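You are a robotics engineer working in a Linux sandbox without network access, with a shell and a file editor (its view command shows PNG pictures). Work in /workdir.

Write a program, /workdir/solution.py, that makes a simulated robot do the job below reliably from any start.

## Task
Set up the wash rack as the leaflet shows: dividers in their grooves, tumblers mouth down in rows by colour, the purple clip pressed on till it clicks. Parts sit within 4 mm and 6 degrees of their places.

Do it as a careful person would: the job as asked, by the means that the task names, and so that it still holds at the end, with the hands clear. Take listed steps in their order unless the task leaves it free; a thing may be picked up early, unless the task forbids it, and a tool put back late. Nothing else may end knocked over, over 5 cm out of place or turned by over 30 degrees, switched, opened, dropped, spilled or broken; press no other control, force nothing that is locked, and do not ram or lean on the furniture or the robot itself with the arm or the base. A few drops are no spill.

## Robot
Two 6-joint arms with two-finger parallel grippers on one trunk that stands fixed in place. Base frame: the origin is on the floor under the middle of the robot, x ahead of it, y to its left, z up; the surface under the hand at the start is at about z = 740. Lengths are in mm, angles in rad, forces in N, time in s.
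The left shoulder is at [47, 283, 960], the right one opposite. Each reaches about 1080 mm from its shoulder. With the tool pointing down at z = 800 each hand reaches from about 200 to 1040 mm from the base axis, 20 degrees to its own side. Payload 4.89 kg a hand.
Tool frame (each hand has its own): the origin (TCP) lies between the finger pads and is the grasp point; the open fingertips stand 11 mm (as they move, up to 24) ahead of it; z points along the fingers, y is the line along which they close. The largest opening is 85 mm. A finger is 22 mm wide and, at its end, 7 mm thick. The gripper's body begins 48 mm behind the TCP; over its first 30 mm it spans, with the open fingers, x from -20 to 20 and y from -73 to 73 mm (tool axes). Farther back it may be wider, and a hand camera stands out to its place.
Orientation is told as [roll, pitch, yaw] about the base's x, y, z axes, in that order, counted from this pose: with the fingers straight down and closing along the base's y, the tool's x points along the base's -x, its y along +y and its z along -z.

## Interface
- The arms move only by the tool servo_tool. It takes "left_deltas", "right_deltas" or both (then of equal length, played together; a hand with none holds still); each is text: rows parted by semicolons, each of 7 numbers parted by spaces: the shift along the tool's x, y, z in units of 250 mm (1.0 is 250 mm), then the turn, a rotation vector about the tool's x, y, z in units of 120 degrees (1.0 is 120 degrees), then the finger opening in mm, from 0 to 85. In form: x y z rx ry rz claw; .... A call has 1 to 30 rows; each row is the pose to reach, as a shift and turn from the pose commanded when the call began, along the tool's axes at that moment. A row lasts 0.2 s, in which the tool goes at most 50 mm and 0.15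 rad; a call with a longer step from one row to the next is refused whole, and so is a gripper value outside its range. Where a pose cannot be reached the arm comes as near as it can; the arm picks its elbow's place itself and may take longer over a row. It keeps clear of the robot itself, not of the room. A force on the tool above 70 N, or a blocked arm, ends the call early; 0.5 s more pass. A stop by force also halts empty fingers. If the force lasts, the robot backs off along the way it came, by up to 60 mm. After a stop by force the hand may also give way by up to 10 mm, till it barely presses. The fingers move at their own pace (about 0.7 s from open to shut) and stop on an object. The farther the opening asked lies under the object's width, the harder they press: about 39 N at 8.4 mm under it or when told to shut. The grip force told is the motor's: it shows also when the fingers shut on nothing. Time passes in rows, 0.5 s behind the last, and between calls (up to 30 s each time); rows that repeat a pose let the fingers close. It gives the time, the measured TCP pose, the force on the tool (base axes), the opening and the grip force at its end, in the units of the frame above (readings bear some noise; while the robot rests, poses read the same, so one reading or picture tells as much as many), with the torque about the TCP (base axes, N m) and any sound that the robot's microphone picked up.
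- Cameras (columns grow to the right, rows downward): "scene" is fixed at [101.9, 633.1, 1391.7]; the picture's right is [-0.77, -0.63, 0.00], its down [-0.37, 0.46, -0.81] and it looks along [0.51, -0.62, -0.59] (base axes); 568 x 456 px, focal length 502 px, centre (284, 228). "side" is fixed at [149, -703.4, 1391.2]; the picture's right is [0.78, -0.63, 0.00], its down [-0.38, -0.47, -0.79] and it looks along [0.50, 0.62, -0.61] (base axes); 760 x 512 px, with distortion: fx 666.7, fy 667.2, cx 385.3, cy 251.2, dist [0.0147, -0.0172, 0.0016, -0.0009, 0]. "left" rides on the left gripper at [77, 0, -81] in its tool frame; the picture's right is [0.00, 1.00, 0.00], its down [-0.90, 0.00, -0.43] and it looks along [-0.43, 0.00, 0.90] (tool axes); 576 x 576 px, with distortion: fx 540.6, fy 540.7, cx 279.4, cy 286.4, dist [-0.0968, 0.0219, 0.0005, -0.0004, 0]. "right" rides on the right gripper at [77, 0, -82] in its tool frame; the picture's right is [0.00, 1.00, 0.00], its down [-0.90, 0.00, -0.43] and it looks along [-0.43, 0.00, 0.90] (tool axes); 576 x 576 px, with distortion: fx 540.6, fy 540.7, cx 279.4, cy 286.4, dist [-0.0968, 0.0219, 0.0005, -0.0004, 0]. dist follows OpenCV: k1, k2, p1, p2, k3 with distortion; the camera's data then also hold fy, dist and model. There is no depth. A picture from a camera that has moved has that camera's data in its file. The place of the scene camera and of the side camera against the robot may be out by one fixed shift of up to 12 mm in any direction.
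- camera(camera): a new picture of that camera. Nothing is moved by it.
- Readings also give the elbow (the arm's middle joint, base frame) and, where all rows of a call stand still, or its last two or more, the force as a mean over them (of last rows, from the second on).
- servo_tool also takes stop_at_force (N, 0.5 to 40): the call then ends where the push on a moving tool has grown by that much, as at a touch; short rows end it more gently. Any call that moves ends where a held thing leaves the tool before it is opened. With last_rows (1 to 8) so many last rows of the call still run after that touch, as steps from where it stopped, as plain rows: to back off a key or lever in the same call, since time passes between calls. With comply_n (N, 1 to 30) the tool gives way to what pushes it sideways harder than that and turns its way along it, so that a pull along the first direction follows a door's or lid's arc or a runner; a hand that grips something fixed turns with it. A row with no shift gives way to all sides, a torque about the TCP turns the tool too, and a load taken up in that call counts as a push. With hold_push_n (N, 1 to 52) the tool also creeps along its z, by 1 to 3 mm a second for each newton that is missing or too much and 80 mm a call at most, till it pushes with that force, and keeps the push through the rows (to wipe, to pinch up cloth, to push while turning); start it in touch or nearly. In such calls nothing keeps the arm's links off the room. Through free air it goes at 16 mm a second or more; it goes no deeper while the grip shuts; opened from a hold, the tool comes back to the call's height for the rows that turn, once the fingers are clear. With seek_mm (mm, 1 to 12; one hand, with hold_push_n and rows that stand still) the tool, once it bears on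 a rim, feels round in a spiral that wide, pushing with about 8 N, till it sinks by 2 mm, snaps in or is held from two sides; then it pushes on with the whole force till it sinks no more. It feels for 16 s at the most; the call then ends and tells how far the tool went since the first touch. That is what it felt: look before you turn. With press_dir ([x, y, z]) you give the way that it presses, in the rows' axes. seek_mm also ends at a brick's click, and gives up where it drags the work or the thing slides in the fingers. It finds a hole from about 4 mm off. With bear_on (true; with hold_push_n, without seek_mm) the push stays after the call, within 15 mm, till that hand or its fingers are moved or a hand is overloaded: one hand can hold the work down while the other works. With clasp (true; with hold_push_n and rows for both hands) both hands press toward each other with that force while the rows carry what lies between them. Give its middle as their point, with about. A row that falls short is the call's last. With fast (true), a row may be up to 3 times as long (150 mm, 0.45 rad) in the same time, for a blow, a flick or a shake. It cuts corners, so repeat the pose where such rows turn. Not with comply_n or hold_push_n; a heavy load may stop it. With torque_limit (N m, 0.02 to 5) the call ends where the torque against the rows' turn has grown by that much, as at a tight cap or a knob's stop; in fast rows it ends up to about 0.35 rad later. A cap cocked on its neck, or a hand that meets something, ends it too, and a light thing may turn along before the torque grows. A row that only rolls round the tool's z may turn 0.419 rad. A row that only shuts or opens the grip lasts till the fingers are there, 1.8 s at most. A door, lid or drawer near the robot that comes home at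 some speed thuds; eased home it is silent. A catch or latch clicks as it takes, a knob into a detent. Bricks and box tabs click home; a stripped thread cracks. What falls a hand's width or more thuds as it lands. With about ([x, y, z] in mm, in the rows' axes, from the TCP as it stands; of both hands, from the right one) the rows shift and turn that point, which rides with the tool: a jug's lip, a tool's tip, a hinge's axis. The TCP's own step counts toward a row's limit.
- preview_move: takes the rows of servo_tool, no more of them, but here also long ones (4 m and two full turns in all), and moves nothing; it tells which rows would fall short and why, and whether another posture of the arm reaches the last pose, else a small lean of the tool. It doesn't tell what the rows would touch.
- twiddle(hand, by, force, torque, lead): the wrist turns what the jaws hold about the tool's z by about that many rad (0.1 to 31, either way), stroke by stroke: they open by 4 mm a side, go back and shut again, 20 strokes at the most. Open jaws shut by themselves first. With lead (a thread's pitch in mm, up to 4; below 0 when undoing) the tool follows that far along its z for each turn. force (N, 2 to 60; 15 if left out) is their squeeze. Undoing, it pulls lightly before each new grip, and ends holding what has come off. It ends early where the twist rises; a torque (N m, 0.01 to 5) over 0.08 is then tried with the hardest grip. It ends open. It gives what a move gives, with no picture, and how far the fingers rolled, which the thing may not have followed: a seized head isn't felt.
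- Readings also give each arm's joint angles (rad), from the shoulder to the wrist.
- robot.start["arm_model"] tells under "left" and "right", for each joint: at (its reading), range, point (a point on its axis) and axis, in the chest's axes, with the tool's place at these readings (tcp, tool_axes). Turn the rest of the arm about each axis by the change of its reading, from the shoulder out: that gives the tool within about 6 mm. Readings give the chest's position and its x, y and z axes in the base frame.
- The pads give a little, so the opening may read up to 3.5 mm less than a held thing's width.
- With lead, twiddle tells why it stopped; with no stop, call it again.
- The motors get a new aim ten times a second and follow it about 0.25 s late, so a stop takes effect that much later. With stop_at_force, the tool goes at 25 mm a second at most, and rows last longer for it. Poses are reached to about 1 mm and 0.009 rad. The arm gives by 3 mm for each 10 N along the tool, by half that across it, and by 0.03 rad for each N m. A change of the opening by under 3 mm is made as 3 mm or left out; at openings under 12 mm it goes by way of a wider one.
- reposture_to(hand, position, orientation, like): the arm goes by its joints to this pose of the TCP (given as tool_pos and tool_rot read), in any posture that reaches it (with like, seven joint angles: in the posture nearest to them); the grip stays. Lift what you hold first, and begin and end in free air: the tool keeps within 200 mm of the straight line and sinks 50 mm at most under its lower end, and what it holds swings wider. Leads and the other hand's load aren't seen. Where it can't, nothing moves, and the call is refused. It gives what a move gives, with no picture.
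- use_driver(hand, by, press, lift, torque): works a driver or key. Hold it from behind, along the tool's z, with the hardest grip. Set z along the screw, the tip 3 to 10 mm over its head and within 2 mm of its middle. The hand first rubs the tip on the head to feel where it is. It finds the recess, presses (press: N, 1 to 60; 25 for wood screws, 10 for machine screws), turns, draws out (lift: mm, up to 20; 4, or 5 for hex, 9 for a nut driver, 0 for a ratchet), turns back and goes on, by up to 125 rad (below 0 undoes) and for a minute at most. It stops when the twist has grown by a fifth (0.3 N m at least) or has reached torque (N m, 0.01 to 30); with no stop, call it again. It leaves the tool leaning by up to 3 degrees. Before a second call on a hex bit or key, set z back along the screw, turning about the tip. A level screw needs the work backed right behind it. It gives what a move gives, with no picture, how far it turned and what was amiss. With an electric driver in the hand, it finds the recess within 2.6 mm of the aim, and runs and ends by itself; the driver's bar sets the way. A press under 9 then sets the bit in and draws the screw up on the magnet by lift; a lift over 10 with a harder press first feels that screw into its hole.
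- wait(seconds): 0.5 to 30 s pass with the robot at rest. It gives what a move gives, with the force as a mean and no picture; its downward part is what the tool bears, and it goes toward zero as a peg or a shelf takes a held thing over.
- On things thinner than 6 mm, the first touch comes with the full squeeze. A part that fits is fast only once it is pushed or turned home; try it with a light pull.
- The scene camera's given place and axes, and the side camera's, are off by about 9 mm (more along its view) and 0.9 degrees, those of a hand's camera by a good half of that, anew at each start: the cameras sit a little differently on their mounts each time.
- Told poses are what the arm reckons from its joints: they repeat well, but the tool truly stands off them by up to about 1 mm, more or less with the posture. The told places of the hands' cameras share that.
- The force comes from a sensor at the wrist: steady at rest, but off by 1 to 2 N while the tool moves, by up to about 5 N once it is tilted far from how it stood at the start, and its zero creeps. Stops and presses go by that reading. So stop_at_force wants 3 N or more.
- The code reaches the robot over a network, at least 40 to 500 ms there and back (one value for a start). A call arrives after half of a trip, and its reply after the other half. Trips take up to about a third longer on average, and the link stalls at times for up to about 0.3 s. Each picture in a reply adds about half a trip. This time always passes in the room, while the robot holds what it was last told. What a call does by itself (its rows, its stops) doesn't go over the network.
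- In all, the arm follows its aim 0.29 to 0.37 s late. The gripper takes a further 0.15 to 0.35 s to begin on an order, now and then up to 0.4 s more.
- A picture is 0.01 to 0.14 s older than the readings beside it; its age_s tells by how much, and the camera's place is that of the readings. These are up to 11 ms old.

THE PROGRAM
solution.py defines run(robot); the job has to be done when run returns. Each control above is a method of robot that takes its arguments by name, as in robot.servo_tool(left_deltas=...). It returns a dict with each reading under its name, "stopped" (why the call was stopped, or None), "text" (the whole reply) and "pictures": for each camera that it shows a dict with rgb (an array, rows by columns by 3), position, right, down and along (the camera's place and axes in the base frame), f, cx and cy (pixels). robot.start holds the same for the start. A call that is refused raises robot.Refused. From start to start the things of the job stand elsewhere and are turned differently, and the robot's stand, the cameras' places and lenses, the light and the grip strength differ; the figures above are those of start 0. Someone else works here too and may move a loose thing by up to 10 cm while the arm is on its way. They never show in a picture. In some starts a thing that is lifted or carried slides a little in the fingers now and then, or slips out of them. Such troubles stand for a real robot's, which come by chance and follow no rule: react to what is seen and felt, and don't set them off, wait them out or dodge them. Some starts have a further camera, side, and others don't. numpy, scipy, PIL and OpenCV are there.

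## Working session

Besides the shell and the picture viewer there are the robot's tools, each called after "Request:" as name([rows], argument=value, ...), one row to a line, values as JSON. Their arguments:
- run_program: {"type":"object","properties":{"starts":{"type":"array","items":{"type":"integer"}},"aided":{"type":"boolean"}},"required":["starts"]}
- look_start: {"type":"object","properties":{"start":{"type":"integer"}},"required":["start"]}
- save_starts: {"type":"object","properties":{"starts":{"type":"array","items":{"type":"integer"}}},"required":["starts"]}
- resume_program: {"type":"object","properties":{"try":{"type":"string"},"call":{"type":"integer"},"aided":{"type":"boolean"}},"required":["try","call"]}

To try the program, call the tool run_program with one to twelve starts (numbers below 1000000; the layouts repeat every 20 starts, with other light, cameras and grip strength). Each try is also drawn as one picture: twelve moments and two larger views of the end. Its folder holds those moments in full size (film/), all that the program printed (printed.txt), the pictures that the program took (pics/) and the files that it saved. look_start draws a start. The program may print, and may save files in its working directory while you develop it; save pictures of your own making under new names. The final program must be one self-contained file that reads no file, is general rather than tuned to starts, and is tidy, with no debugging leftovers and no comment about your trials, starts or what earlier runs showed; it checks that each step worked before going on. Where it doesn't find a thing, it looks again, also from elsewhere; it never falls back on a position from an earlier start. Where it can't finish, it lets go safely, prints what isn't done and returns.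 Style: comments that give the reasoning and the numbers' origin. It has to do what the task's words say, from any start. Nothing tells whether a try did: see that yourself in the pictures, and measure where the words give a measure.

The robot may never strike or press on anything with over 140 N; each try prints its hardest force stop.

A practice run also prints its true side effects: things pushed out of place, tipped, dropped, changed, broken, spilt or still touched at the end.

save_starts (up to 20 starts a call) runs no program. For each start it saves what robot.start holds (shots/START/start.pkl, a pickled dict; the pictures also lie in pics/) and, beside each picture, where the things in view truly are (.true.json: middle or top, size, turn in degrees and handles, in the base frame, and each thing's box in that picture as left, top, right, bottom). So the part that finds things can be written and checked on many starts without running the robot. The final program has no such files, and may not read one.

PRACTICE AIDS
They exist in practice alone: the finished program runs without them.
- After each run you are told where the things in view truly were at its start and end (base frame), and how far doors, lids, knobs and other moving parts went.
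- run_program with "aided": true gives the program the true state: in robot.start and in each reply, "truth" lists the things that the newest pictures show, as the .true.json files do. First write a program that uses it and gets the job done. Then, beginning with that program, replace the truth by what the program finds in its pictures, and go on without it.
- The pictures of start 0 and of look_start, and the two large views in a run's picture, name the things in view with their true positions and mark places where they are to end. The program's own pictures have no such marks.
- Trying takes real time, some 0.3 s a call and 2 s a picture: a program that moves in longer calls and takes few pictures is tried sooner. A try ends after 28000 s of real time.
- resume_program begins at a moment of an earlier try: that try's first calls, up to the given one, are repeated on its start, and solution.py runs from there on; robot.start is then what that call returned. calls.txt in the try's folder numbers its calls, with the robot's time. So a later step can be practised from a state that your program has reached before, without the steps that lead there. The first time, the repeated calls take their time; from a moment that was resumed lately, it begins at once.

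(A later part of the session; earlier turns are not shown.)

```bash
cd /workdir && sed -n 1,450p solution.py
```

```text
"""Sets up the wash rack as its leaflet shows: four dividers, the purple clip, then three rows of tumblers.

Seeing:   Only the hand cameras are used. Each is calibrated on its own fingers and on the rack. Every thing is then
          found by fitting the outline of its known shape to the picture.
Planning: For each part the grasp is chosen that suits both where it is and where it has to go, and that keeps the
          hand clear of all else on the table.
Doing:    A part is taken after a last look from close by, goes in by feel and is then checked from above.
Trouble:  A step that fails is begun anew from a fresh look. A part that was moved or has slipped is searched for in
          any attitude, and is stood up, pushed free or passed from hand to hand as its way of lying asks for.

Lengths are in mm, angles in rad, forces in N. The sizes of the things are measured from close pictures of the hand
cameras, those of the hand come from the robot's description and such pictures, those of the arm from its arm_model.
"""
import collections
import contextlib
import copy
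import functools
import itertools

import cv2
import numpy as np
from scipy.spatial.transform import Rotation

# ------------------------------------------------------------------------------------------------------------ Geometry

EX, EY, EZ = np.eye(3)
DOWN = np.diag([-1.0, 1.0, -1.0])  # the tool's axes at zero roll, pitch and yaw


def unit(v):
    return np.asarray(v, float) / np.linalg.norm(v)


def turn(axis, angle):
    return Rotation.from_rotvec(unit(axis) * angle).as_matrix()


class Pose:
    """A rigid frame: origin p and axes R (as columns). Called on points, it takes them into the outer frame."""

    def __init__(self, p=(0, 0, 0), R=np.eye(3)):
        self.p, self.R = np.array(p, float), np.array(R, float)

    def __mul__(self, other):
        return Pose(self(other.p), self.R @ other.R)

    def __call__(self, points):
        return np.asarray(points, float) @ self.R.T + self.p

    def inv(self):
        return Pose(-self.R.T @ self.p, self.R.T)

    def shifted(self, by):
        return Pose(self.p + by, self.R)

    def nudged(self, step):
        """Moved along (mm) and about (mrad) its own axes."""
        return self * Pose(step[:3], Rotation.from_rotvec(np.asarray(step[3:]) / 1000).as_matrix())

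    def gap_to(self, other):
        """Distance (mm) and angle (rad) to another pose."""
        return np.linalg.norm(other.p - self.p), Rotation.from_matrix(self.R.T @ other.R).magnitude()


def spins(count):
    """Evenly spaced turns about z."""
    return [Pose(R=turn(EZ, 2 * np.pi * k / count)) for k in range(count)]


def hand_axes(yaw, lean=0.0):
    """Tool axes for a yaw and a lean about the closing line; with a positive lean the camera is on the low side."""
    return turn(EZ, yaw) @ turn(EY, -lean) @ DOWN


def box(x0, x1, y0, y1, z0, z1):
    """The corners of a box."""
    return np.array(list(itertools.product((x0, x1), (y0, y1), (z0, z1))), float)


def cone(profile):
    """Points round a solid of revolution, given as pairs of height and radius."""
    angles = np.linspace(0, 2 * np.pi, 48, endpoint=False)
    return np.array([(r * np.cos(a), r * np.sin(a), z) for z, r in profile for a in angles])


def lattice(low, high, spacing):
    """Points that fill a box between two corners."""
    ticks = [np.linspace(a, b, 2 + int(abs(b - a) / spacing)) for a, b in zip(low, high)]
    return np.array(list(itertools.product(*ticks)))


class Block:
    """An obstacle: a box between two corners of its frame, its sides padded by a radius that may taper upwards."""

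    def __init__(self, pose, low, high, radii=(0, 0)):
        self.back, self.radii = pose.inv(), radii
        self.middle, self.half = np.add(low, high) / 2, np.abs(np.subtract(high, low)) / 2

    def distance(self, points):
        """How far each point is from the block; 0 inside."""
        local = self.back(points) - self.middle
        beyond = np.abs(local) - self.half
        radius = np.interp(local[:, 2], [-self.half[2], self.half[2]], self.radii)
        aside = np.hypot(*beyond[:, :2].clip(0).T) - radius
        return np.hypot(aside.clip(0), beyond[:, 2].clip(0))

    def hides(self, points, eye):
        """Which points lie behind the block as seen from the eye; 3 mm are allowed for things that touch it."""
        half = self.half + 0.95 * np.mean(self.radii) * np.array([1, 1, 0])
        eye = self.back(eye) - self.middle
        rays = self.back(points) - self.middle - eye + 1e-9
        a, b = (-half - eye) / rays, (half - eye) / rays
        enters, leaves = np.minimum(a, b).max(1), np.maximum(a, b).min(1)
        return (enters < leaves) & (enters < 1 - 3 / np.linalg.norm(rays, axis=1))


# ---------------------------------------------------------------------------------------------------------- The things

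TABLE_GUESS = 740.0  # from the robot's description; calibrating the cameras gives the true height

# The rack is a square tray with a grid for a floor. Its frame is on the table under its middle, x towards the clip.
RACK_HALF, RACK_WALL, RACK_HEIGHT, RACK_FLOOR = 109.0, 6.0, 62.0, 5.7
GRID_PITCH, GRID_HOLE = 15.75, 9.7
GROOVE = 35.0  # the grooves lie this far to either side of each wall's middle
NUB = 24.0  # and the two white nubs this far, on top of the clip's wall

TUMBLER_HEIGHT, MOUTH_RADIUS, FOOT_RADIUS = 86.0, 28.75, 21.67
DIVIDER_HALF, DIVIDER_HEIGHT = 101.5, 52.0
STAND_FLOOR = 6.5  # the dividers wait on edge in a stand with a floor this thick
CLIP_HALF = 18.0  # half the clip's height; pressed home, its middle is level with the rim


def rack_blocks(rack):
    """The rack's four walls, its nubs and its floor."""
    inner = RACK_HALF - RACK_WALL
    return ([Block(rack * spin, (inner, -RACK_HALF, 0), (RACK_HALF, RACK_HALF, RACK_HEIGHT)) for spin in spins(4)]
            + [Block(rack, (inner, y - 3.5, RACK_HEIGHT), (RACK_HALF, y + 3.5, RACK_HEIGHT + 6)) for y in (-NUB, NUB)]
            + [Block(rack, (-inner, -inner, 0), (inner, inner, RACK_FLOOR))])


def stand_blocks(slots):
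    """The dividers' stand, from the poses in which they stood in it: its floor, and the lugs at each slot."""
    blocks = []
    for slot in slots:
        beside = [y for _, y, _ in slot.inv()([other.p for other in slots]) if abs(y) < 60]
        blocks += [Block(slot, (-90, min(beside) - 13, -STAND_FLOOR), (90, max(beside) + 13, 0)),
                   *(Block(slot, (66 * side, -8, 0), (83 * side, 8, 15)) for side in (-1, 1))]
    return blocks


def tip_reach(gap):
    """How far the fingertips stand ahead of the TCP: 11 mm open, 24 mm shut, on the arc of the links."""
    return float(np.interp(gap, [0, 20, 40, 55, 70, 85], [24.2, 24.0, 22.3, 19.8, 16.2, 11.0]))


class Grasp:
    """A tool pose in a part's frame, given by where the middle of the fingertips' ends comes when they are shut.

    The fingers come with an opening that is wider than the part by some play. The cost ranks a poorer grasp, on the
    scale of Planner.strain.
    """

    def __init__(self, tips, axes, width, play, cost=0.0):
        self.pose = Pose(tips - tip_reach(width) * axes[:, 2], axes)
        self.width, self.opening, self.cost = width, width + play, cost


def leaning_grasp(lowest, yaw, lean, width, play, cost=0.0):
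    """A grasp whose pads (22 mm square) lie across the part's z axis and reach down to the height lowest."""
    axes = hand_axes(yaw, lean)
    pad = (lowest + 11 * (abs(np.cos(lean)) + abs(np.sin(lean)))) * EZ
    return Grasp(pad + 11 * axes[:, 2], axes, width, play, cost)


class Part:
    """A part, with the pose in which it was last seen. It is "standing" as long as it is as it was laid out.

    Each kind tells, in its own frame (z is up once the part is in its place):
    solid          convex pieces that make up its shape
    probe          a few points well inside its outline
    symmetry       turns after which it is the same; lookalikes: turns after which it looks nearly so
    lying          its axes when it has fallen over
    spacing        how finely its outline is followed
    view_distance  from how far off it fits well into a picture
    least_area     how many pixels of it are worth a closer look
    hover          how high above its place it is just clear of the rack
    force          at what force it has met something on its way in
    entered        how far above its place it is already guided, so that a firmer push is safe
    slack          how far above its place it may be let go, as it then drops home by itself
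    proud          how far above its place it stops until it is pressed
    shifts         where else to try when it does not go in, in steps of about its play
    """

    def __init__(self, colour, pose=None):
        self.colour, self.pose, self.standing = colour, pose, False
        self.points = np.vstack(self.solid)
        self.middle = (self.points.min(0) + self.points.max(0)) / 2

    @property
    def centre(self):
        return self.pose(self.middle)

    @property
    def upright(self):
        """The right way up, within 14 degrees."""
        return self.pose.R[2, 2] > 0.97

    def block(self):
        return Block(self.pose, self.points.min(0), self.points.max(0))

    def turned(self, pose, rotation):
        """The pose turned about the part's middle and its own axes."""
        return pose * Pose(self.middle, rotation) * Pose(-self.middle)

    def tidy_pose(self, table):
        """Takes the scatter out of a measured pose: within 4 degrees of standing or lying, the part does just that."""
        self.pose = max((self.pose * spin for spin in self.symmetry), key=lambda pose: pose.R[2] @ self.lying[2])
        for up in (EZ, self.lying[2]):
            if self.pose.R[2] @ up > np.cos(0.07):
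                self.pose = self.turned(self.pose, Rotation.align_vectors(self.pose.R[2], up)[0].as_matrix())
        self.pose = self.pose.shifted(max(0, table - self.pose(self.points)[:, 2].min()) * EZ)

    def ways(self):
        """Level directions in which to push the part: along its own axes or nearly, so that it does not roll off."""
        axes = self.pose.R.T[[2] if isinstance(self, Tumbler) else [0, 1, 2]]
        skews = (0,) if isinstance(self, Divider) else (0, -0.45, 0.45)
        return [turn(EZ, skew) @ unit(side * axis * [1, 1, 0]) for skew in skews
                for axis in axes if abs(axis[2]) < 0.7 for side in (1, -1)]

    def resting(self, spot, axes):
        """The pose with these axes in which the part's middle is over a spot and its lowest point level with it."""
        lowest = ((self.points - self.middle) @ axes[2]).min()
        return Pose(spot - lowest * EZ, axes) * Pose(-self.middle)


class Tumbler(Part):
    """Origin in the middle of the mouth, z towards the foot."""
    name = "tumbler"
    solid = [cone([(0, MOUTH_RADIUS), (76, 22.65), (TUMBLER_HEIGHT, FOOT_RADIUS)])]
    probe = cone([(2, MOUTH_RADIUS - 1), (TUMBLER_HEIGHT - 2, FOOT_RADIUS - 1)])[::3]
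    symmetry, lookalikes = spins(24), [np.eye(3), turn(EX, np.pi)]
    lying = turn(EY, -np.pi / 2 - np.arctan(6.1 / 76))  # on its tapered side
    spacing, view_distance, least_area = 2.5, 300, 900
    hover, force, entered, slack, proud = 86, 4, 0, 22, 0
    shifts = [(0, 0, 0), (2.5, 0, 0), (-2.5, 0, 0), (0, 2.5, 0), (0, -2.5, 0)]

    def block(self):
        return Block(self.pose, (0, 0, 0), (0, 0, TUMBLER_HEIGHT), (MOUTH_RADIUS, FOOT_RADIUS))

    def grasps(self, pose):
        """Mouth down, by its top 26 mm, which stay above the rack's rim. Lying, with the closing line level."""
        up = pose.R[2]
        if up[2] > 0.97:
            leans, yaws = np.radians([0, -10, 10, -20, 20, -28, 28, -36]), np.radians(np.arange(0, 360, 15))
            return [leaning_grasp(TUMBLER_HEIGHT - 26, yaw, lean, 47, play, (25 - play) / 10)
                    for play in (25, 12) for lean in leans for yaw in yaws]
        level = np.arctan2(up[1], up[0]) + np.array([0, np.pi])
        return [leaning_grasp(lowest, yaw, lean, width, 20, cost)
                for lean in np.radians(np.arange(-150, 151, 7.5)) for yaw in level
                for lowest, width, cost in ((TUMBLER_HEIGHT - 26, 47, 0.3), (40, 50, 0), (20, 53, 1))]


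class Divider(Part):
    """A 4 mm plate. Origin in the middle of the lower edge, x along it; blue ones are notched above, yellow below."""
    name = "divider"
    probe = np.array([(x, 0, z) for x in np.linspace(-100, 100, 12) for z in (1.5, 26, 50.5)])
    symmetry, lookalikes = spins(2), [np.eye(3), turn(EX, np.pi)]
    lying = turn(EX, np.pi / 2)
    spacing, view_distance, least_area = 1.5, 370, 500
    hover, force, entered, slack, proud = 68, 6, 44, 44, 0
    shifts = [(x, 0, 0) for x in (0, 2.5, -2.5, 5, -5)]  # the hand fixes it across its faces, but not along them

    def __init__(self, colour, pose=None):
        # Two end tabs, the unbroken half and the middle tab; the notches between the tabs are 5.5 mm wide.
        end, inner, outer = DIVIDER_HALF, GROOVE - 2.75, GROOVE + 2.75
        tab = [(outer, 20), (outer, 47.5), (outer + 3, 52), (end - 2, 52), (end, 50), (end, 20)]
        halves = [[(end - 2, 0), (end, 2), (end, 26)], [(inner, 20), (inner, 47.5), (inner - 3, 52)]]
        shapes = [tab, [(-x, z) for x, z in tab], *(half + [(-x, z) for x, z in half] for half in halves)]
        self.solid = [np.array([(x, y, z if colour == "blue" else DIVIDER_HEIGHT - z)
                                for x, z in shape for y in (-2, 2)]) for shape in shapes]
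        super().__init__(colour, pose)

    def grasps(self, pose):
        """By the faces over the upper edge, clear of the notches; best in the middle and deep."""
        return [Grasp([x, 0, DIVIDER_HEIGHT - depth], hand_axes(yaw, lean), 4, play,
                      abs(x) / 25 + (30 - depth) / 8 + (24 - play) / 8 + 3 * abs(lean))
                for x in (0, -15, 15, -55, 55, -70, 70, -82, 82) for depth in (30, 20, 13) for play in (24, 13)
                for yaw in (0, np.pi) for lean in (0, -0.25, 0.25)]

    def edge_grasps(self, pose):
        """Across the long edges of one that lies; best near an end, so that the middle is left to the other hand.

        Where it lies at a slant, the hand may stand more upright than it, as far as the pads' friction holds.
        """
        slant, grasps = np.arctan2(pose.R[2, 2], pose.R[2, 1]), []
        for roll in {0, *(share * slant for share in (0.5, 0.8, 1) if 0.1 < share * abs(slant) < 0.55)}:
            rolled = turn(EX, roll) @ self.lying.T
            width = DIVIDER_HEIGHT * np.cos(roll) + 4 * abs(np.sin(roll))
            for x, depth, play, yaw, lean in itertools.product((-18, 18, -56, 56, -72, 72, -88, 88), (10, 5, 1.5, 0),
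                                                               (18, 9), (0, np.pi), (0, -0.15, 0.15, -0.3, 0.3)):
                down = depth + DIVIDER_HEIGHT / 2 * abs(np.sin(roll)) - 11 * abs(np.sin(lean))
                cost = abs(abs(x) - 56) / 30 + 6 / (1 + depth) + (18 - play) / 8 + 10 * abs(lean) + 6 * abs(roll)
                tips = self.middle + x * EX - down * rolled[:, 2]
                grasps.append(Grasp(tips, rolled @ hand_axes(yaw, lean), width, play, cost))
        return grasps


class Clip(Part):
    """A U, 40 mm long and 13 mm thick. Origin in the middle, y along the slot, z towards the back."""
    name = "clip"
    solid = [np.vstack([box(-6.7, 6.7, -18.8, 18.8, 1, 17), box(-5.6, 5.6, -19.9, 19.9, 1, 17),
                        box(-5.6, 5.6, -18.8, 18.8, 1, CLIP_HALF)]),
             *(np.vstack([box(3.25, 6.8, -20, 20, -15.2, 1), box(6, 6.8, -20, 20, -CLIP_HALF, 1)]) * [side, 1, 1]
               for side in (-1, 1))]
    probe = np.array(list(itertools.product((-5.5, 5.5), (-18.5, 0, 18.5), (-17, 0, 17))))
    symmetry, lookalikes = spins(2), [turn(EX, k * np.pi / 2) for k in range(4)]
    lying = turn(EY, -np.pi / 2)
    spacing, view_distance, least_area = 1.0, 200, 250
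    hover, force, entered, slack, proud = 27, 8, 15, 2.5, 5
    shifts = [(0, 0, 0), (1.2, 0, 0), (-1.2, 0, 0), (0, 2, 0), (0, -2, 0), (2.5, 0, 0), (-2.5, 0, 0)]

    def grasps(self, pose):
        """Flat on a face, by its ends. On edge, by its faces or ends, or where room is short by its top 11 mm."""
        up = pose.R[2]
        leans, yaws = np.radians(np.arange(-157.5, 158, 7.5)), (0, np.pi)
        if abs(up[0]) > 0.8:
            grasps = []
            for axes in (hand_axes(yaw, lean) for lean in leans for yaw in yaws):
                # The pads' lowest corner comes 5 mm under the clip's middle, which keeps it just off the table.
                edge = axes[:, 0] * np.sign(axes[:, 0] @ up + 1e-6)
                corner = -5 * up + (6 - 8 * edge[2] - 8 * axes[2, 2] * (axes[2, 2] > 0)) * EZ
                grasps.append(Grasp(corner + 11 * edge, axes, 39.5, 20))
            return grasps
        top = unit(up * [0, 1, 1])
        pinch = top * ((self.points @ top).max() - 11)
        return ([leaning_grasp(-6, yaw + np.pi / 2, lean, 13, 22) for lean in leans for yaw in yaws]
                + [leaning_grasp(2, yaw, lean, 39.5, 20, 2) for lean in leans for yaw in yaws]
                + [Grasp(pinch + aside * np.cross(top, y), np.array([np.cross(top, y), y, -top]).T, 13, 9, 4)
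                   for y in (EX, -EX) for aside in (0, -7, 7, -14, 14)])


# ------------------------------------------------------------------------------------------------------------ Pictures

# A hand camera's nominal pose in the tool frame, from the robot's description, and how far (mm, mrad) along and about
# its own axes it may truly be off.
MOUNT = Pose((76.8, 0.0, -81.6), turn(EY, -np.radians(25.45)) @ np.array([EY, -EX, EZ]).T)
MOUNT_SPREAD = np.array([4, 4, 7, 8, 8, 8.0])

# Colours are points (ln R/G, ln B/G) counted from the table's, so that neither shade nor a colour cast moves them.
# Each has a range of hue (degrees) round that of its parts, and a least strength. The rack is faintly beige.
HUES = {"red": (-22, 20, 0.25), "orange": (-64, -24, 0.40), "yellow": (-100, -70, 0.42),
        "green": (-175, -125, 0.15), "blue": (105, 150, 0.20), "purple": (45, 88, 0.25)}
BEIGE = np.float32([0.5, -0.87])

# How far (mm, mrad) a fit may move a part that stands on a known level, and one that may lie anyhow.
ON_LEVEL = np.array([10, 10, 0, 0, 0, 100.0])
FREE = np.array([10, 10, 10, 200, 200, 200.0])

# The share of an outline that has to lie on the picture's edges: more than chance gives, less than shadows and
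# neighbours leave over.
PART_FITS, RACK_FITS = 0.45, 0.6


def sample(image, uv):
    """The image's values between pixels. The points are folded into rows, as remap takes no very long ones."""
    uv = np.asarray(uv, np.float32)
    flat = uv.reshape(-1, 2)
    rows = -(-len(flat) // 1000)
    grid = np.resize(flat, (rows, 1000, 2))
    out = cv2.remap(np.asarray(image, np.float32), grid, None, cv2.INTER_LINEAR, borderMode=cv2.BORDER_REPLICATE)
    return out.reshape(rows * 1000, -1)[:len(flat)].reshape(uv.shape[:-1] + image.shape[2:])


def log_chroma(rgb):
    """(ln R/G, ln B/G); the blur and the offset keep the grain of dark places from looking coloured."""
    log = np.log(cv2.GaussianBlur(rgb, (0, 0), 0.8) + 6)
    return np.dstack([log[..., 0] - log[..., 1], log[..., 2] - log[..., 1]])


class View:
    """A hand camera's picture, with its lens, its pose and a mask for each colour.

    Without a known neutral, the picture's commonest colour is taken for the table's.
    """

    def __init__(self, picture, neutral, fix, gap, mount):
        self.rgb = picture["rgb"].astype(np.float32)
        self.size = np.array(self.rgb.shape[1::-1])
        axes = np.array([picture["right"], picture["down"], picture["along"]], float).T
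        self.told = Pose(picture["position"], Rotation.from_matrix(axes).as_matrix())
        self.f = np.array([picture["f"], picture.get("fy") or picture["f"]], float)
        self.centre = np.array([picture["cx"], picture["cy"]], float)
        self.dist = np.zeros(5) if picture.get("dist") is None else np.array(picture["dist"], float)
        chroma = log_chroma(self.rgb)
        self.neutral = np.median(chroma, axis=(0, 1)) if neutral is None else neutral
        self.chroma = chroma - self.neutral.astype(np.float32)
        hue = np.degrees(np.arctan2(self.chroma[..., 1], self.chroma[..., 0]))
        strength = np.linalg.norm(self.chroma, axis=2)
        self.gap, self.mount, self.blocks = gap, mount, []
        self.blanked = {name: np.zeros(hue.shape, np.uint8) for name in HUES}
        self.correct(fix)
        self.masks = {name: cv2.medianBlur(((hue > lo) & (hue < hi) & (strength > least)).astype(np.uint8), 3)
                      for name, (lo, hi, least) in HUES.items()}
        self.coloured = cv2.dilate(cv2.morphologyEx(sum(self.masks.values()), cv2.MORPH_OPEN, np.ones((3, 3))),
                                   np.ones((7, 7)))

    def correct(self, fix):
        """Applies the camera's mounting error, and blanks out the fingers (tip, pad and link) as seen from there."""
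        self.pose = self.told.nudged(fix)
        self.tool = self.told * self.mount.inv()
        self.fingers = np.zeros(self.rgb.shape[:2], np.uint8)
        inner, tip = self.gap / 2, tip_reach(self.gap)
        for side, piece in itertools.product((-1, 1), (box(-11.5, 11.5, inner - 0.5, inner + 9, tip - 40, tip + 0.5),
                                                       box(-11.5, 11.5, inner, inner + 14, tip - 40, tip - 6),
                                                       box(-20, 20, inner, inner + 32, tip - 60, tip - 38))):
            uv = self.project(self.tool(piece * [1, side, 1]))
            cv2.fillConvexPoly(self.fingers, cv2.convexHull(np.round(uv).astype(np.int32)), 1)

    def pixels(self, local):
        """Pixels of points in the camera's frame, by OpenCV's lens model, which holds only near the picture."""
        xy = local[..., :2] / np.maximum(local[..., 2:], 1.0)
        x, y = xy[..., 0], xy[..., 1]
        k1, k2, p1, p2, k3 = self.dist
        r2 = np.minimum(x * x + y * y, 1.5)
        gain = 1 + r2 * (k1 + r2 * (k2 + r2 * k3))
        return np.stack([x * gain + 2 * p1 * x * y + p2 * (r2 + 2 * x * x),
                         y * gain + p1 * (r2 + 2 * y * y) + 2 * p2 * x * y], -1) * self.f + self.centre

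    def project(self, points):
        return self.pixels((np.asarray(points, float) - self.pose.p) @ self.pose.R)

    def rays(self, uv):
        seen = (np.asarray(uv, float).reshape(-1, 2) - self.centre) / self.f
        xy = cv2.undistortPoints(seen[:, None], np.eye(3), self.dist)[:, 0]
        return np.c_[xy, np.ones(len(xy))] @ self.pose.R.T

    def on_level(self, uv, z):
        """Where the pixels' rays meet a height."""
        rays = self.rays(uv)
        return self.pose.p + rays * ((z - self.pose.p[2]) / np.minimum(rays[:, 2:], -1e-3))

    def shows(self, uv, margin=3):
        """Which pixels are inside the picture and not behind the fingers."""
        return ((uv > margin) & (uv < self.size - 1 - margin)).all(-1) & (sample(self.fingers, uv) < 0.01)

    def normals(self, points, along):
        """The normals in the picture of edges that run through the points along these directions."""
        step = self.project(points + along) - self.project(points)
        return np.c_[step[:, 1], -step[:, 0]] / np.linalg.norm(step, axis=1, keepdims=True).clip(1e-9)
```

```bash
cd /workdir && sed -n 450,900p solution.py
```

```text
    def strongest_edge(self, uv, normal, reach):
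        """Offset along each normal of the strongest step within reach, and whether it stands clear of the grain."""
        steps = np.arange(-reach - 1, reach + 1.01, 0.5)
        profile = sample(self.rgb, uv[:, None] + normal[:, None] * steps[:, None])
        slope = np.linalg.norm(profile[:, 3:] - profile[:, :-3], axis=2)
        slope = slope[:, 1:] + slope[:, :-1]
        best = slope.argmax(1)
        at = best.clip(1, slope.shape[1] - 2)
        # The top of a parabola through three neighbours gives a fraction of a pixel.
        a, b, c = (slope[np.arange(len(uv)), at + k] for k in (-1, 0, 1))
        offset = steps[at + 2] + 0.25 * (c - a) / np.maximum(2 * b - a - c, 1e-3)
        return offset, (best == at) & (b > 16)


def solve(residual, spreads, scale=0.4, worth=1.0, start=None):
    """Robust Gauss-Newton; each unknown is expected within its spread of zero, and is fixed where that is 0.

    The weights narrow step by step to the scale (pixels), so that wrong matches drop out.
    """
    spreads = np.asarray(spreads, float)
    free = np.flatnonzero(spreads)
    x = np.zeros(len(spreads)) if start is None else np.array(start, float)
    for _ in range(3):
        r = residual(x)
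        jac = np.array([(residual(x + 0.01 * np.eye(len(x))[k]) - r) / 0.01 for k in free]).T
        step = np.zeros(len(free))
        for width in np.array([16, 8, 4, 2, 1, 1, 1]) * scale:
            weight = worth / (1 + ((r + jac @ step) / width) ** 2)
            prior = 1 / spreads[free] ** 2
            step = -np.linalg.solve((jac.T * weight) @ jac + np.diag(prior), (jac.T * weight) @ r + prior * x[free])
        x[free] += step
    return x


def misfit_of(pose, views, matches):
    """Pixels between a posed thing's edge points and the edges matched to them, across those edges."""
    return np.concatenate([((view.project(pose(m[0])) - m[1]) * m[2]).sum(1) for view, m in zip(views, matches)])


# ---------------------------------------------------------------------------------------------------- Finding the rack

def rack_edges(rack, view, with_floor):
    """Points on those edges of the rack (its own frame) that the camera sees against something farther off.

    With each comes the direction in which the rack ends there, and whether it is on the rim.
    """
    eye = rack.inv()(view.pose.p)
    span = RACK_HALF - RACK_WALL - 5  # keeps out of the corners
    groups = []
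    for out, along in (spin.R.T[:2] for spin in spins(4)):
        spread = np.linspace(-span, span, 50)[:, None] * along + RACK_HEIGHT * EZ
        if eye @ out < RACK_HALF:
            groups.append((spread + RACK_HALF * out, out, True))
        if eye @ out > RACK_HALF - RACK_WALL:
            groups.append((spread + (RACK_HALF - RACK_WALL) * out, -out, True))
        if with_floor:
            holes = (np.arange(-6, 6) + 0.5) * GRID_PITCH
            a, b = np.meshgrid(holes + GRID_HOLE / 2, np.r_[holes - 2, holes + 2])
            floor = a.reshape(-1, 1) * out + b.reshape(-1, 1) * along + RACK_FLOOR * EZ
            at_rim = floor + (eye - floor) * (RACK_HEIGHT - RACK_FLOOR) / (eye[2] - RACK_FLOOR)
            groups.append((floor[(floor @ out < eye @ out) & (np.abs(at_rim[:, :2]).max(1) < span)], -out, False))
    points, beyond, on_rim = zip(*groups)
    counts = [len(group) for group in points]
    return np.vstack(points), np.repeat(beyond, counts, 0), np.repeat(on_rim, counts)


def match_rack(rack, view, reach_mm, with_floor):
    """The rack's edge points with an edge nearby: points, pixels, normals, which are on the rim; which in sight are."""
    points, beyond, on_rim = rack_edges(rack, view, with_floor)
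    uv = view.project(rack(points))
    free = view.shows(uv, 6) & (sample(view.coloured, uv) < 0.01)
    points, beyond, on_rim, uv = points[free], beyond[free], on_rim[free], uv[free]
    if not len(uv):
        return points, uv, uv, on_rim, on_rim
    normal = view.normals(rack(points), np.cross(beyond, EZ) @ rack.R.T)
    reach = max(2, round(reach_mm * view.f[0] / np.linalg.norm(rack(RACK_HEIGHT * EZ) - view.pose.p)))
    offset, clear = view.strongest_edge(uv, normal, reach)
    found = uv + normal * offset[:, None]
    # Wall and grid bars are both 6 mm thick, so edges alone also fit 6 mm off. The table behind an edge is not beige.
    against_table = ~on_rim | ((points * beyond).sum(1) > 0)
    paler = (sample(view.chroma, found - 2.5 * normal) - sample(view.chroma, found + 2.5 * normal)) @ BEIGE
    clear &= ~against_table | (paler > 0.025)
    return points[clear], found[clear], normal[clear], on_rim[clear], on_rim


def rack_agreement(rack, view):
    """The share of the rim and of the floor's grid in sight that lies on edges of the picture, whichever is less.

    Too little of the rim in sight counts against the fit; too little of the floor, as in a full rack, does not.
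    """
    match = match_rack(rack, view, 1.5, True)
    good = np.abs(misfit_of(rack, [view], [match])) < 1.2
    rim = good[match[3]].sum() / max(match[4].sum(), 40)
    floor = (good[~match[3]].sum() + 30) / ((~match[4]).sum() + 30)
    return min(rim, 1.2 * floor)


def fit_rack(rack, view, reaches=(3, 2, 1.5, 1.2), calibrated=True):
    """The pose nearby that puts the rack's edges on the picture's, and its agreement.

    Edges are sought within half a wall's thickness at most, and those of the fine grid only once the rim is close.
    To a camera that is not calibrated yet, the rack may also seem raised or tilted.
    """
    spreads = [10, 10, 0, 0, 0, 50] if calibrated else [10, 10, 10, 10, 10, 50]
    for reach in reaches:
        match = match_rack(rack, view, reach, reach < 3)
        if match[3].sum() < 20:
            return rack, 0.0
        rack = rack.nudged(solve(lambda x: misfit_of(rack.nudged(x), [view], [match]), spreads))
    return rack, rack_agreement(rack, view)


def rack_candidates(view, table, around, radius):
    """The four best squares of the rim's size within a radius of a point.

    For each yaw the picture is laid flat at the rim's height, in cells of a quarter of a wall's thickness. A wall is
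    then a beige stripe between two edges; the root of its score makes four fair walls beat one strong line.
    """
    cell = RACK_WALL / 4
    ticks = np.arange(-radius - RACK_HALF - 10, radius + RACK_HALF + 10, cell)
    outer, inner = round(RACK_HALF / cell), round((RACK_HALF - RACK_WALL) / cell)
    middle = (outer + inner) // 2
    log = np.log(cv2.GaussianBlur(view.rgb, (0, 0), 0.7).mean(2) + 10)
    beige = np.clip(view.chroma @ BEIGE, 0, 0.25) * (view.coloured < 0.5)
    image = np.dstack([log, beige.astype(np.float32)])
    found = []
    for yaw in np.radians(np.arange(0, 90, 1.5)):
        frame = Pose([around[0], around[1], table], turn(EZ, yaw))
        corners = np.linspace(0, len(ticks) - 1, 33) * cell + ticks[0]
        coarse = view.project(frame(np.dstack(np.meshgrid(corners, corners) + (np.full((33, 33), RACK_HEIGHT),))))
        at = np.linspace(0, 32, len(ticks), dtype=np.float32)
        uv = cv2.remap(coarse.astype(np.float32), *np.meshgrid(at, at), cv2.INTER_LINEAR)
        flat = cv2.remap(image, uv, None, cv2.INTER_LINEAR)
        seen = 1 - cv2.remap(view.fingers, uv, None, cv2.INTER_NEAREST, borderValue=1)
        score = 0
        for axis in (0, 1):
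            line = (1, 2 * inner) if axis == 1 else (2 * inner, 1)
            step = np.abs(np.roll(flat, 1, axis) - np.roll(flat, -1, axis))
            edge = cv2.blur(np.minimum(step[..., 0] / 0.25 + step[..., 1] / 0.15, 1) * seen, line)
            tint = cv2.blur(flat[..., 1] * seen, line) / 0.2
            for side in (-1, 1):
                wall = (np.roll(edge, side * outer, axis) + np.roll(edge, side * inner, axis)
                        + np.roll(tint, side * middle, axis) - np.roll(tint, side * (outer + 4), axis))
                score = score + np.sqrt(np.maximum(wall, 0))
        score = score[outer + 4:-outer - 4, outer + 4:-outer - 4]
        row, col = np.unravel_index(score.argmax(), score.shape)
        found.append((score.max(), Pose(frame([ticks[col + outer + 4], ticks[row + outer + 4], 0]), frame.R)))
    return [pose for _, pose in sorted(found, key=lambda item: -item[0])[:4]]


def find_rack(view, table, around, radius, calibrated=True):
    """The best fit of the rack near a point; a poor one is tried again a wall's thickness off in each direction."""
    def best(poses):
        return max((fit_rack(pose, view, calibrated=calibrated) for pose in poses), key=lambda fit: fit[1])
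    rack, agree = best(rack_candidates(view, table, around, radius))
    if agree < 0.75:
        rack, agree = best(rack * Pose((x, y, 0)) for x, y in itertools.product((0, -RACK_WALL, RACK_WALL), repeat=2))
    return rack, agree


def facing_like(rack, known):
    """The rack's rim looks the same every quarter turn: takes the turn nearest to a known pose."""
    return min((rack * spin for spin in spins(4)), key=lambda pose: pose.gap_to(known)[1])


def nub_scores(rack, views):
    """For each of the four walls, how much whiter the places of the two nubs are than the rim beside them."""
    scores, mid = np.zeros(4), RACK_HALF - RACK_WALL / 2
    for (k, spin), view, side in itertools.product(enumerate(spins(4)), views, (-1, 1)):
        uv = view.project((rack * spin)([[mid, side * (NUB + 1), RACK_HEIGHT + 4],
                                         [mid, side * (NUB + 22), RACK_HEIGHT], [mid, side * 4, RACK_HEIGHT]]))
        if view.shows(uv).all():
            beige = sample(view.chroma, uv) @ BEIGE
            light = np.log(sample(view.rgb, uv).mean(1) + 6)
            scores[k] += beige[1:].mean() - beige[0] + 0.5 * (light[0] - light[1:].mean())
    return scores


# ------------------------------------------------------------------------------------------------ Calibrating a camera

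def match_fingers(views):
    """The camera's mounting error as far as the open fingers show it, and their misfit as a function of that error."""
    # Four edges of an open finger in the tool frame; the first three are dark against the table.
    edges = [((-11, 42.7, -12), (-11, 42.7, 5)), ((-6, 42.8, 11), (6, 42.8, 11)),
             ((9.7, 44, 9.7), (9.7, 48.5, 9.7)), ((11, 44.1, -12), (11, 44.1, 5))]
    points = np.vstack([np.linspace(a, b, 10) * [1, side, 1] for side in (-1, 1) for a, b in edges])
    along = np.repeat([unit(np.subtract(b, a)) * [1, side, 1] for side in (-1, 1) for a, b in edges], 10, 0)
    # In the mean of the pictures the fingers stay sharp and the background blurs.
    view = copy.copy(views[0])
    view.rgb, view.pose = np.mean([each.rgb for each in views], 0), view.mount
    normal, found = view.normals(points, along), view.project(points)
    log = np.log(view.rgb.mean(2) + 10)
    # So near the lens, a mounting error of a few mm shifts a finger by up to 70 pixels.
    shifts = np.dstack(np.meshgrid(*[np.arange(-70.0, 71)] * 2)).reshape(-1, 1, 2)
    for finger in (slice(0, 40), slice(40, 80)):
        dark, across = found[finger][:30], normal[finger][:30]
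        outward = 1.5 * across * np.sign(((dark - found[finger].mean(0)) * across).sum(1, keepdims=True))
        contrast = sample(log, dark + shifts + outward) - sample(log, dark + shifts - outward)
        found[finger] += shifts[np.minimum(contrast, 0.4).mean(1).argmax()]
    clear = np.ones(len(points), bool)

    def misfit(fix):
        return ((view.pixels(view.mount.nudged(fix).inv()(points)) - found) * normal).sum(1)[clear]
    fix = solve(misfit, MOUNT_SPREAD, 3, 0.5)
    for reach in (4, 2):
        view.pose = view.mount.nudged(fix)
        offset, clear = view.strongest_edge(view.project(points), normal, reach)
        found = view.project(points) + normal * offset[:, None]
        fix = solve(misfit, MOUNT_SPREAD, 0.4, 0.5, fix)
    return fix, misfit


def calibrate(views, rack):
    """Mounting error of a hand camera and the rack's pose, from views of the rack at several yaws; or None.

    An error of the camera turns with the hand while the rack stays, which tells the two apart. Only the fingers show
    how far the camera is off along the tool.
    """
    fix, finger_misfit = match_fingers(views)
    rack = Pose(rack.p, turn(EZ, np.arctan2(rack.R[1, 0], rack.R[0, 0])))

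    def joint_fit(matches, fix, rack, scale):
        def misfit(x):
            moved = rack.nudged(x[6:])
            return np.concatenate([finger_misfit(x[:6])] + [
                ((view.pixels((view.told.nudged(x[:6]).inv() * moved)(m[0])) - m[1]) * m[2]).sum(1)
                for view, m in matches])
        # Points along one edge err together, so each is worth only a fraction.
        worth = np.concatenate([np.full(len(finger_misfit(fix)), 0.5)] + [np.where(m[3], 0.2, 0.1) for _, m in matches])
        x = solve(misfit, np.r_[MOUNT_SPREAD, 30, 30, 30, 0, 0, 100], scale, worth, np.r_[fix, np.zeros(6)])
        return x[:6], rack.nudged(x[6:])

    # The first view is a close one, which shows too little of the rim to find the rack by itself.
    matches = []
    for view in views[1:]:
        view.correct(fix)
        own, agree = max((find_rack(view, table, rack.p, 30, calibrated=False) for table in (rack.p[2], TABLE_GUESS)),
                         key=lambda fit: fit[1])
        if agree > 0.5:
            matches.append((view, match_rack(facing_like(own, rack), view, 1.5, True)))
    if len(matches) < 3:
        return None
    for scale in (1.5, 0.6, 0.4, 0.4):
        fix, rack = joint_fit(matches, fix, rack, scale)
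        for view in views:
            view.correct(fix)
        matches = [(view, match_rack(rack, view, 1.5, True)) for view in views]
    return (fix, rack) if all(rack_agreement(rack, view) > RACK_FITS for view in views[1:]) else None


# --------------------------------------------------------------------------------------------------- Finding the parts

def outline(solid, pose, view, spacing):
    """Points (in the solid's frame) along the outline that the camera sees, with outward normals in the picture."""
    hulls, edges = [], []
    for piece in solid:
        local = view.pose.inv()(pose(piece))
        flat = (1000 * local[:, :2] / local[:, 2:].clip(5)).astype(np.float32)
        ring = cv2.convexHull(flat, returnPoints=False)[:, 0]
        hulls.append(flat[ring])
        a, stretch = piece[ring], piece[np.roll(ring, -1)] - piece[ring]
        length = np.linalg.norm(stretch, axis=1)
        ends = np.cumsum(length)
        walked = np.arange(spacing / 2, ends[-1], spacing)
        k = np.searchsorted(ends, walked)
        along = stretch[k] / length[k, None]
        edges.append((a[k] + along * (walked - ends[k] + length[k])[:, None], along))
    points, along = (np.vstack(column) for column in zip(*edges))
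    normal = view.normals(pose(points), 0.1 * along @ pose.R.T)
    local = view.pose.inv()(pose(points))
    # Where one piece's outline runs across another piece, there is no edge to see.
    beyond = 1000 * local[:, :2] / local[:, 2:].clip(5) + 2 * normal
    free = local[:, 2] > 30
    if len(solid) > 1:
        free &= [all(cv2.pointPolygonTest(hull, tuple(point), False) < 0 for hull in hulls) for point in beyond]
    return points[free], normal[free]


def match_outline(part, pose, view, reach_mm, keep=None):
    """Where the part's colour ends next to each outline point; also how many of the points are in sight."""
    points, normal = outline(part.solid, pose, view, part.spacing)
    uv = view.project(pose(points))
    free = view.shows(uv, 5) & view.shows(uv + 4 * normal, 2) & (sample(view.blanked[part.colour], uv) < 0.01)
    if keep is not None:
        free &= keep(points)
    for block in view.blocks:
        free &= ~block.hides(pose(points), view.pose.p)
    points, normal, uv = points[free], normal[free], uv[free]
    if not len(uv):
        return points, uv, normal, 0
    reach = max(3, round(reach_mm * view.f[0] / np.linalg.norm(pose.p - view.pose.p)))
    steps = np.arange(-reach - 2, reach + 3)
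    line = uv[:, None] + normal[:, None] * steps[:, None]
    inside = sample(view.masks[part.colour], line) > 0.5
    ends = inside[:, :-3] & inside[:, 1:-2] & ~inside[:, 2:-1] & ~inside[:, 3:] & view.shows(line[:, 3:], 1)
    nearest = np.where(ends, np.abs(steps[1:-2] + 0.5), np.inf).argmin(1)
    rough = uv + normal * ((steps[1:-2][nearest] + 0.5) * ends.any(1))[:, None]
    # The mask's end is only good to a few pixels, and against a part of the same colour there is none.
    offset, clear = view.strongest_edge(rough, normal, 3)
    good = clear & (ends.any(1) | inside[:, reach])
    return points[good], (rough + normal * offset[:, None])[good], normal[good], len(uv)


def fit_part(part, pose, views, spreads, reaches=(8, 4, 2), keep=None, axes=np.eye(3)):
    """Fits a part's outline to its colour, free along and about the given axes as far as the spreads allow.

    Gives the pose and the share of the outline in sight that agrees.
    """
    frame = Pose(pose(part.middle), axes)
    inner, x, agree = frame.inv() * pose, np.zeros(6), 0.0
    for reach in reaches:
        matches = [match_outline(part, frame.nudged(x) * inner, view, reach, keep) for view in views]
        if sum(len(m[0]) for m in matches) < 10:
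            return pose, 0.0

        def misfit(x):
            return misfit_of(frame.nudged(x) * inner, views, matches)
        x = solve(misfit, spreads, 0.7, 0.3, x)
        agree = (np.abs(misfit(x)) < 1.8).sum() / sum(m[3] for m in matches)
    return frame.nudged(x) * inner, agree


def above(height):
    """Picks the points above a height, for a part whose foot is hidden."""
    return lambda points: points[:, 2] > height


def blobs(view, colour, least):
    """The pixels (column, row) of each patch of a colour, largest first."""
    _, labels, stats, _ = cv2.connectedComponentsWithStats(view.masks[colour] * (1 - view.fingers))
    order = 1 + np.argsort(-stats[1:, cv2.CC_STAT_AREA])
    return [np.argwhere(labels == k)[:, ::-1] for k in order if stats[k, cv2.CC_STAT_AREA] >= least]


def distinct(fits, apart):
    """Of good fits (pose, agreement) closer together than apart, the best one each; the best first."""
    kept = []
    for pose, agree in sorted(fits, key=lambda fit: -fit[1]):
        if agree > PART_FITS and all(np.linalg.norm(pose.p - other.p) > apart for other, _ in kept):
            kept.append((pose, agree))
    return kept


def standing_tumblers(part, view, level):
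    """Tumblers standing on a level: places where the whole outline is filled with the colour, fitted to its edge."""
    mask = view.masks[part.colour]
    rows, cols = np.nonzero(cv2.erode(mask, np.ones((9, 9)))[::4, ::4])
    if not len(rows):
        return []
    # Any pixel of the colour may be the middle of an upturned foot.
    places = view.on_level(4.0 * np.c_[cols, rows], level + TUMBLER_HEIGHT - 5)
    places = np.unique(np.round(places[np.linalg.norm(places - view.pose.p, axis=1) < 900] / 3) * 3, axis=0)
    places[:, 2] = level
    probe = part.probe * [0.93, 0.93, 1]
    uv = view.project(places[:, None] + probe)
    seen = view.shows(uv)
    own = sample(mask, uv) * seen
    # What is out of sight or behind another colour counts in part; the top is less likely to be hidden than the mouth.
    hidden = np.maximum(~seen, sample(view.coloured, uv)) * (1 - own)
    hidden[:, len(probe) // 2:] *= 0.5
    score = (own + 0.7 * hidden).mean(1)
    fits = []
    while len(score) and score.max() > 0.8:
        place = places[score > score.max() - 0.01]
        place = place[np.linalg.norm(place - place[0], axis=1) < 12].mean(0)
        fits.append(fit_part(part, Pose(place), [view], ON_LEVEL * [1, 1, 0, 0, 0, 0]))
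        score[np.linalg.norm(places - place, axis=1) < 20] = 0
    return distinct(fits, 45)


def standing_dividers(part, view, level):
    """Dividers standing on edge on a level: long thin patches of the colour, fitted from either end."""
    fits = []
    for uv in blobs(view, part.colour, 150):
        flat = view.on_level(uv, level + 0.75 * DIVIDER_HEIGHT)[:, :2]
        middle = flat.mean(0)
        along = np.linalg.svd(flat - middle, full_matrices=False)[2][0]
        extent = (flat - middle) @ along
        if 100 < np.ptp(extent) < 280:
            axes = turn(EZ, np.arctan2(along[1], along[0]))
            for centre in (extent.min() + DIVIDER_HALF, extent.max() - DIVIDER_HALF):
                start = Pose([*middle + centre * along, level], axes)
                fits.append(fit_part(part, start, [view], ON_LEVEL, (14, 8, 4, 2), above(40), axes))
    return distinct(fits, 25)


def blank_out(view, colour, parts):
    """Takes parts whose poses are known out of a colour's mask, so that only unknown ones are left in it."""
    for part in parts:
        if part.colour == colour:
            ring = cv2.convexHull(np.round(view.project(part.pose(part.points)).clip(-2000, 2000)).astype(np.int32))
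            cv2.fillConvexPoly(view.blanked[colour], ring, 1)
            cv2.polylines(view.blanked[colour], [ring], True, 1, 5)
    view.masks[colour] *= 1 - view.blanked[colour]


def patch_near(view, part, point):
    """The pixels of the part's colour that lie where it could be if it touched the ray through a point."""
    size = np.linalg.norm(np.ptp(part.points, axis=0)) * view.f[0] / np.linalg.norm(point - view.pose.p)
    aim = view.project(point)
    patches = [uv for uv in blobs(view, part.colour, 60) if np.linalg.norm(uv - aim, axis=1).min() < size / 2 + 60]
    if not patches:
        return None
    # Something in front may cut the part into several patches.
    main = patches[0]
    return np.vstack([uv for uv in patches if len(uv) > len(main) / 6
                      and np.linalg.norm(uv - main.mean(0), axis=1).max() < 0.8 * size or uv is main])


def search_pose(part, views, around):
    """A part's pose in any attitude near a point, from views out of several directions, with its agreement.

    A swarm of poses is bred towards those whose probe points fall on the part's colour in every view and span
    its whole patch. The best is then fitted to the outline, in each of the attitudes that look nearly the same.
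    """
    patches = [patch_near(view, part, around) for view in views]
    if any(uv is None for uv in patches):
        return None, 0.0
    # The swarm begins where the rays through the patches' middles come nearest to each other.
    rays = [unit(view.rays(uv.mean(0))[0]) for view, uv in zip(views, patches)]
    across = [np.eye(3) - np.outer(ray, ray) for ray in rays]
    around = np.linalg.solve(sum(across), sum(plane @ view.pose.p for plane, view in zip(across, views)))
    compass = np.array([spin.R[:2, 0] for spin in spins(12)]).T
    clues = []
    for view, uv in zip(views, patches):
        # A point costs its distance (mm) from the colour, but little where the part may be hidden.
        scale = np.linalg.norm(around - view.pose.p) / view.f[0]
        away = scale * cv2.distanceTransform(1 - view.masks[part.colour], cv2.DIST_L2, 5)
        hidden = np.pad(np.maximum(view.fingers, view.coloured)[1:-1, 1:-1], 1, constant_values=1) > 0.5
        clues.append((view, np.where(hidden, away.clip(0, 3), np.sqrt(3 * away).clip(0, away)).astype(np.float32),
                      np.percentile(uv @ compass, 99.5, axis=0), scale))

    def cost(points):
        total = 0
        for view, penalty, extent, scale in clues:
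            uv = view.project(points)
            uncovered = scale * (extent - (uv @ compass).max(1)).clip(0)
            total = total + sample(penalty, uv).mean(1) + np.log1p(uncovered).mean(1)
        return total
    random, half = np.random.default_rng(0), np.ptp(part.points, axis=0) / 2
    swing = 20 / (20 + np.linalg.norm(np.cross(np.eye(3), half), axis=1))  # less about axes that swing the ends far
    fits = []
    while len(fits) < 4 * len(part.lookalikes) and max((agree for _, agree in fits), default=0) < 0.8:
        places = around + random.normal(size=(4000, 3)) * half.max() / 8
        turns = Rotation.from_quat(random.normal(size=(4000, 4)))
        for width in np.geomspace(1, 0.05, 18):
            points = np.einsum("nij,kj->nki", turns.as_matrix(), part.probe - part.middle) + places[:, None]
            parents = np.tile(np.argsort(cost(points))[:40], 25)
            noise = random.normal(size=(len(parents), 6)) * width * (np.arange(len(parents)) >= 40)[:, None]
            places = places[parents] + noise[:, :3] * (3 + half.max() / 10)
```

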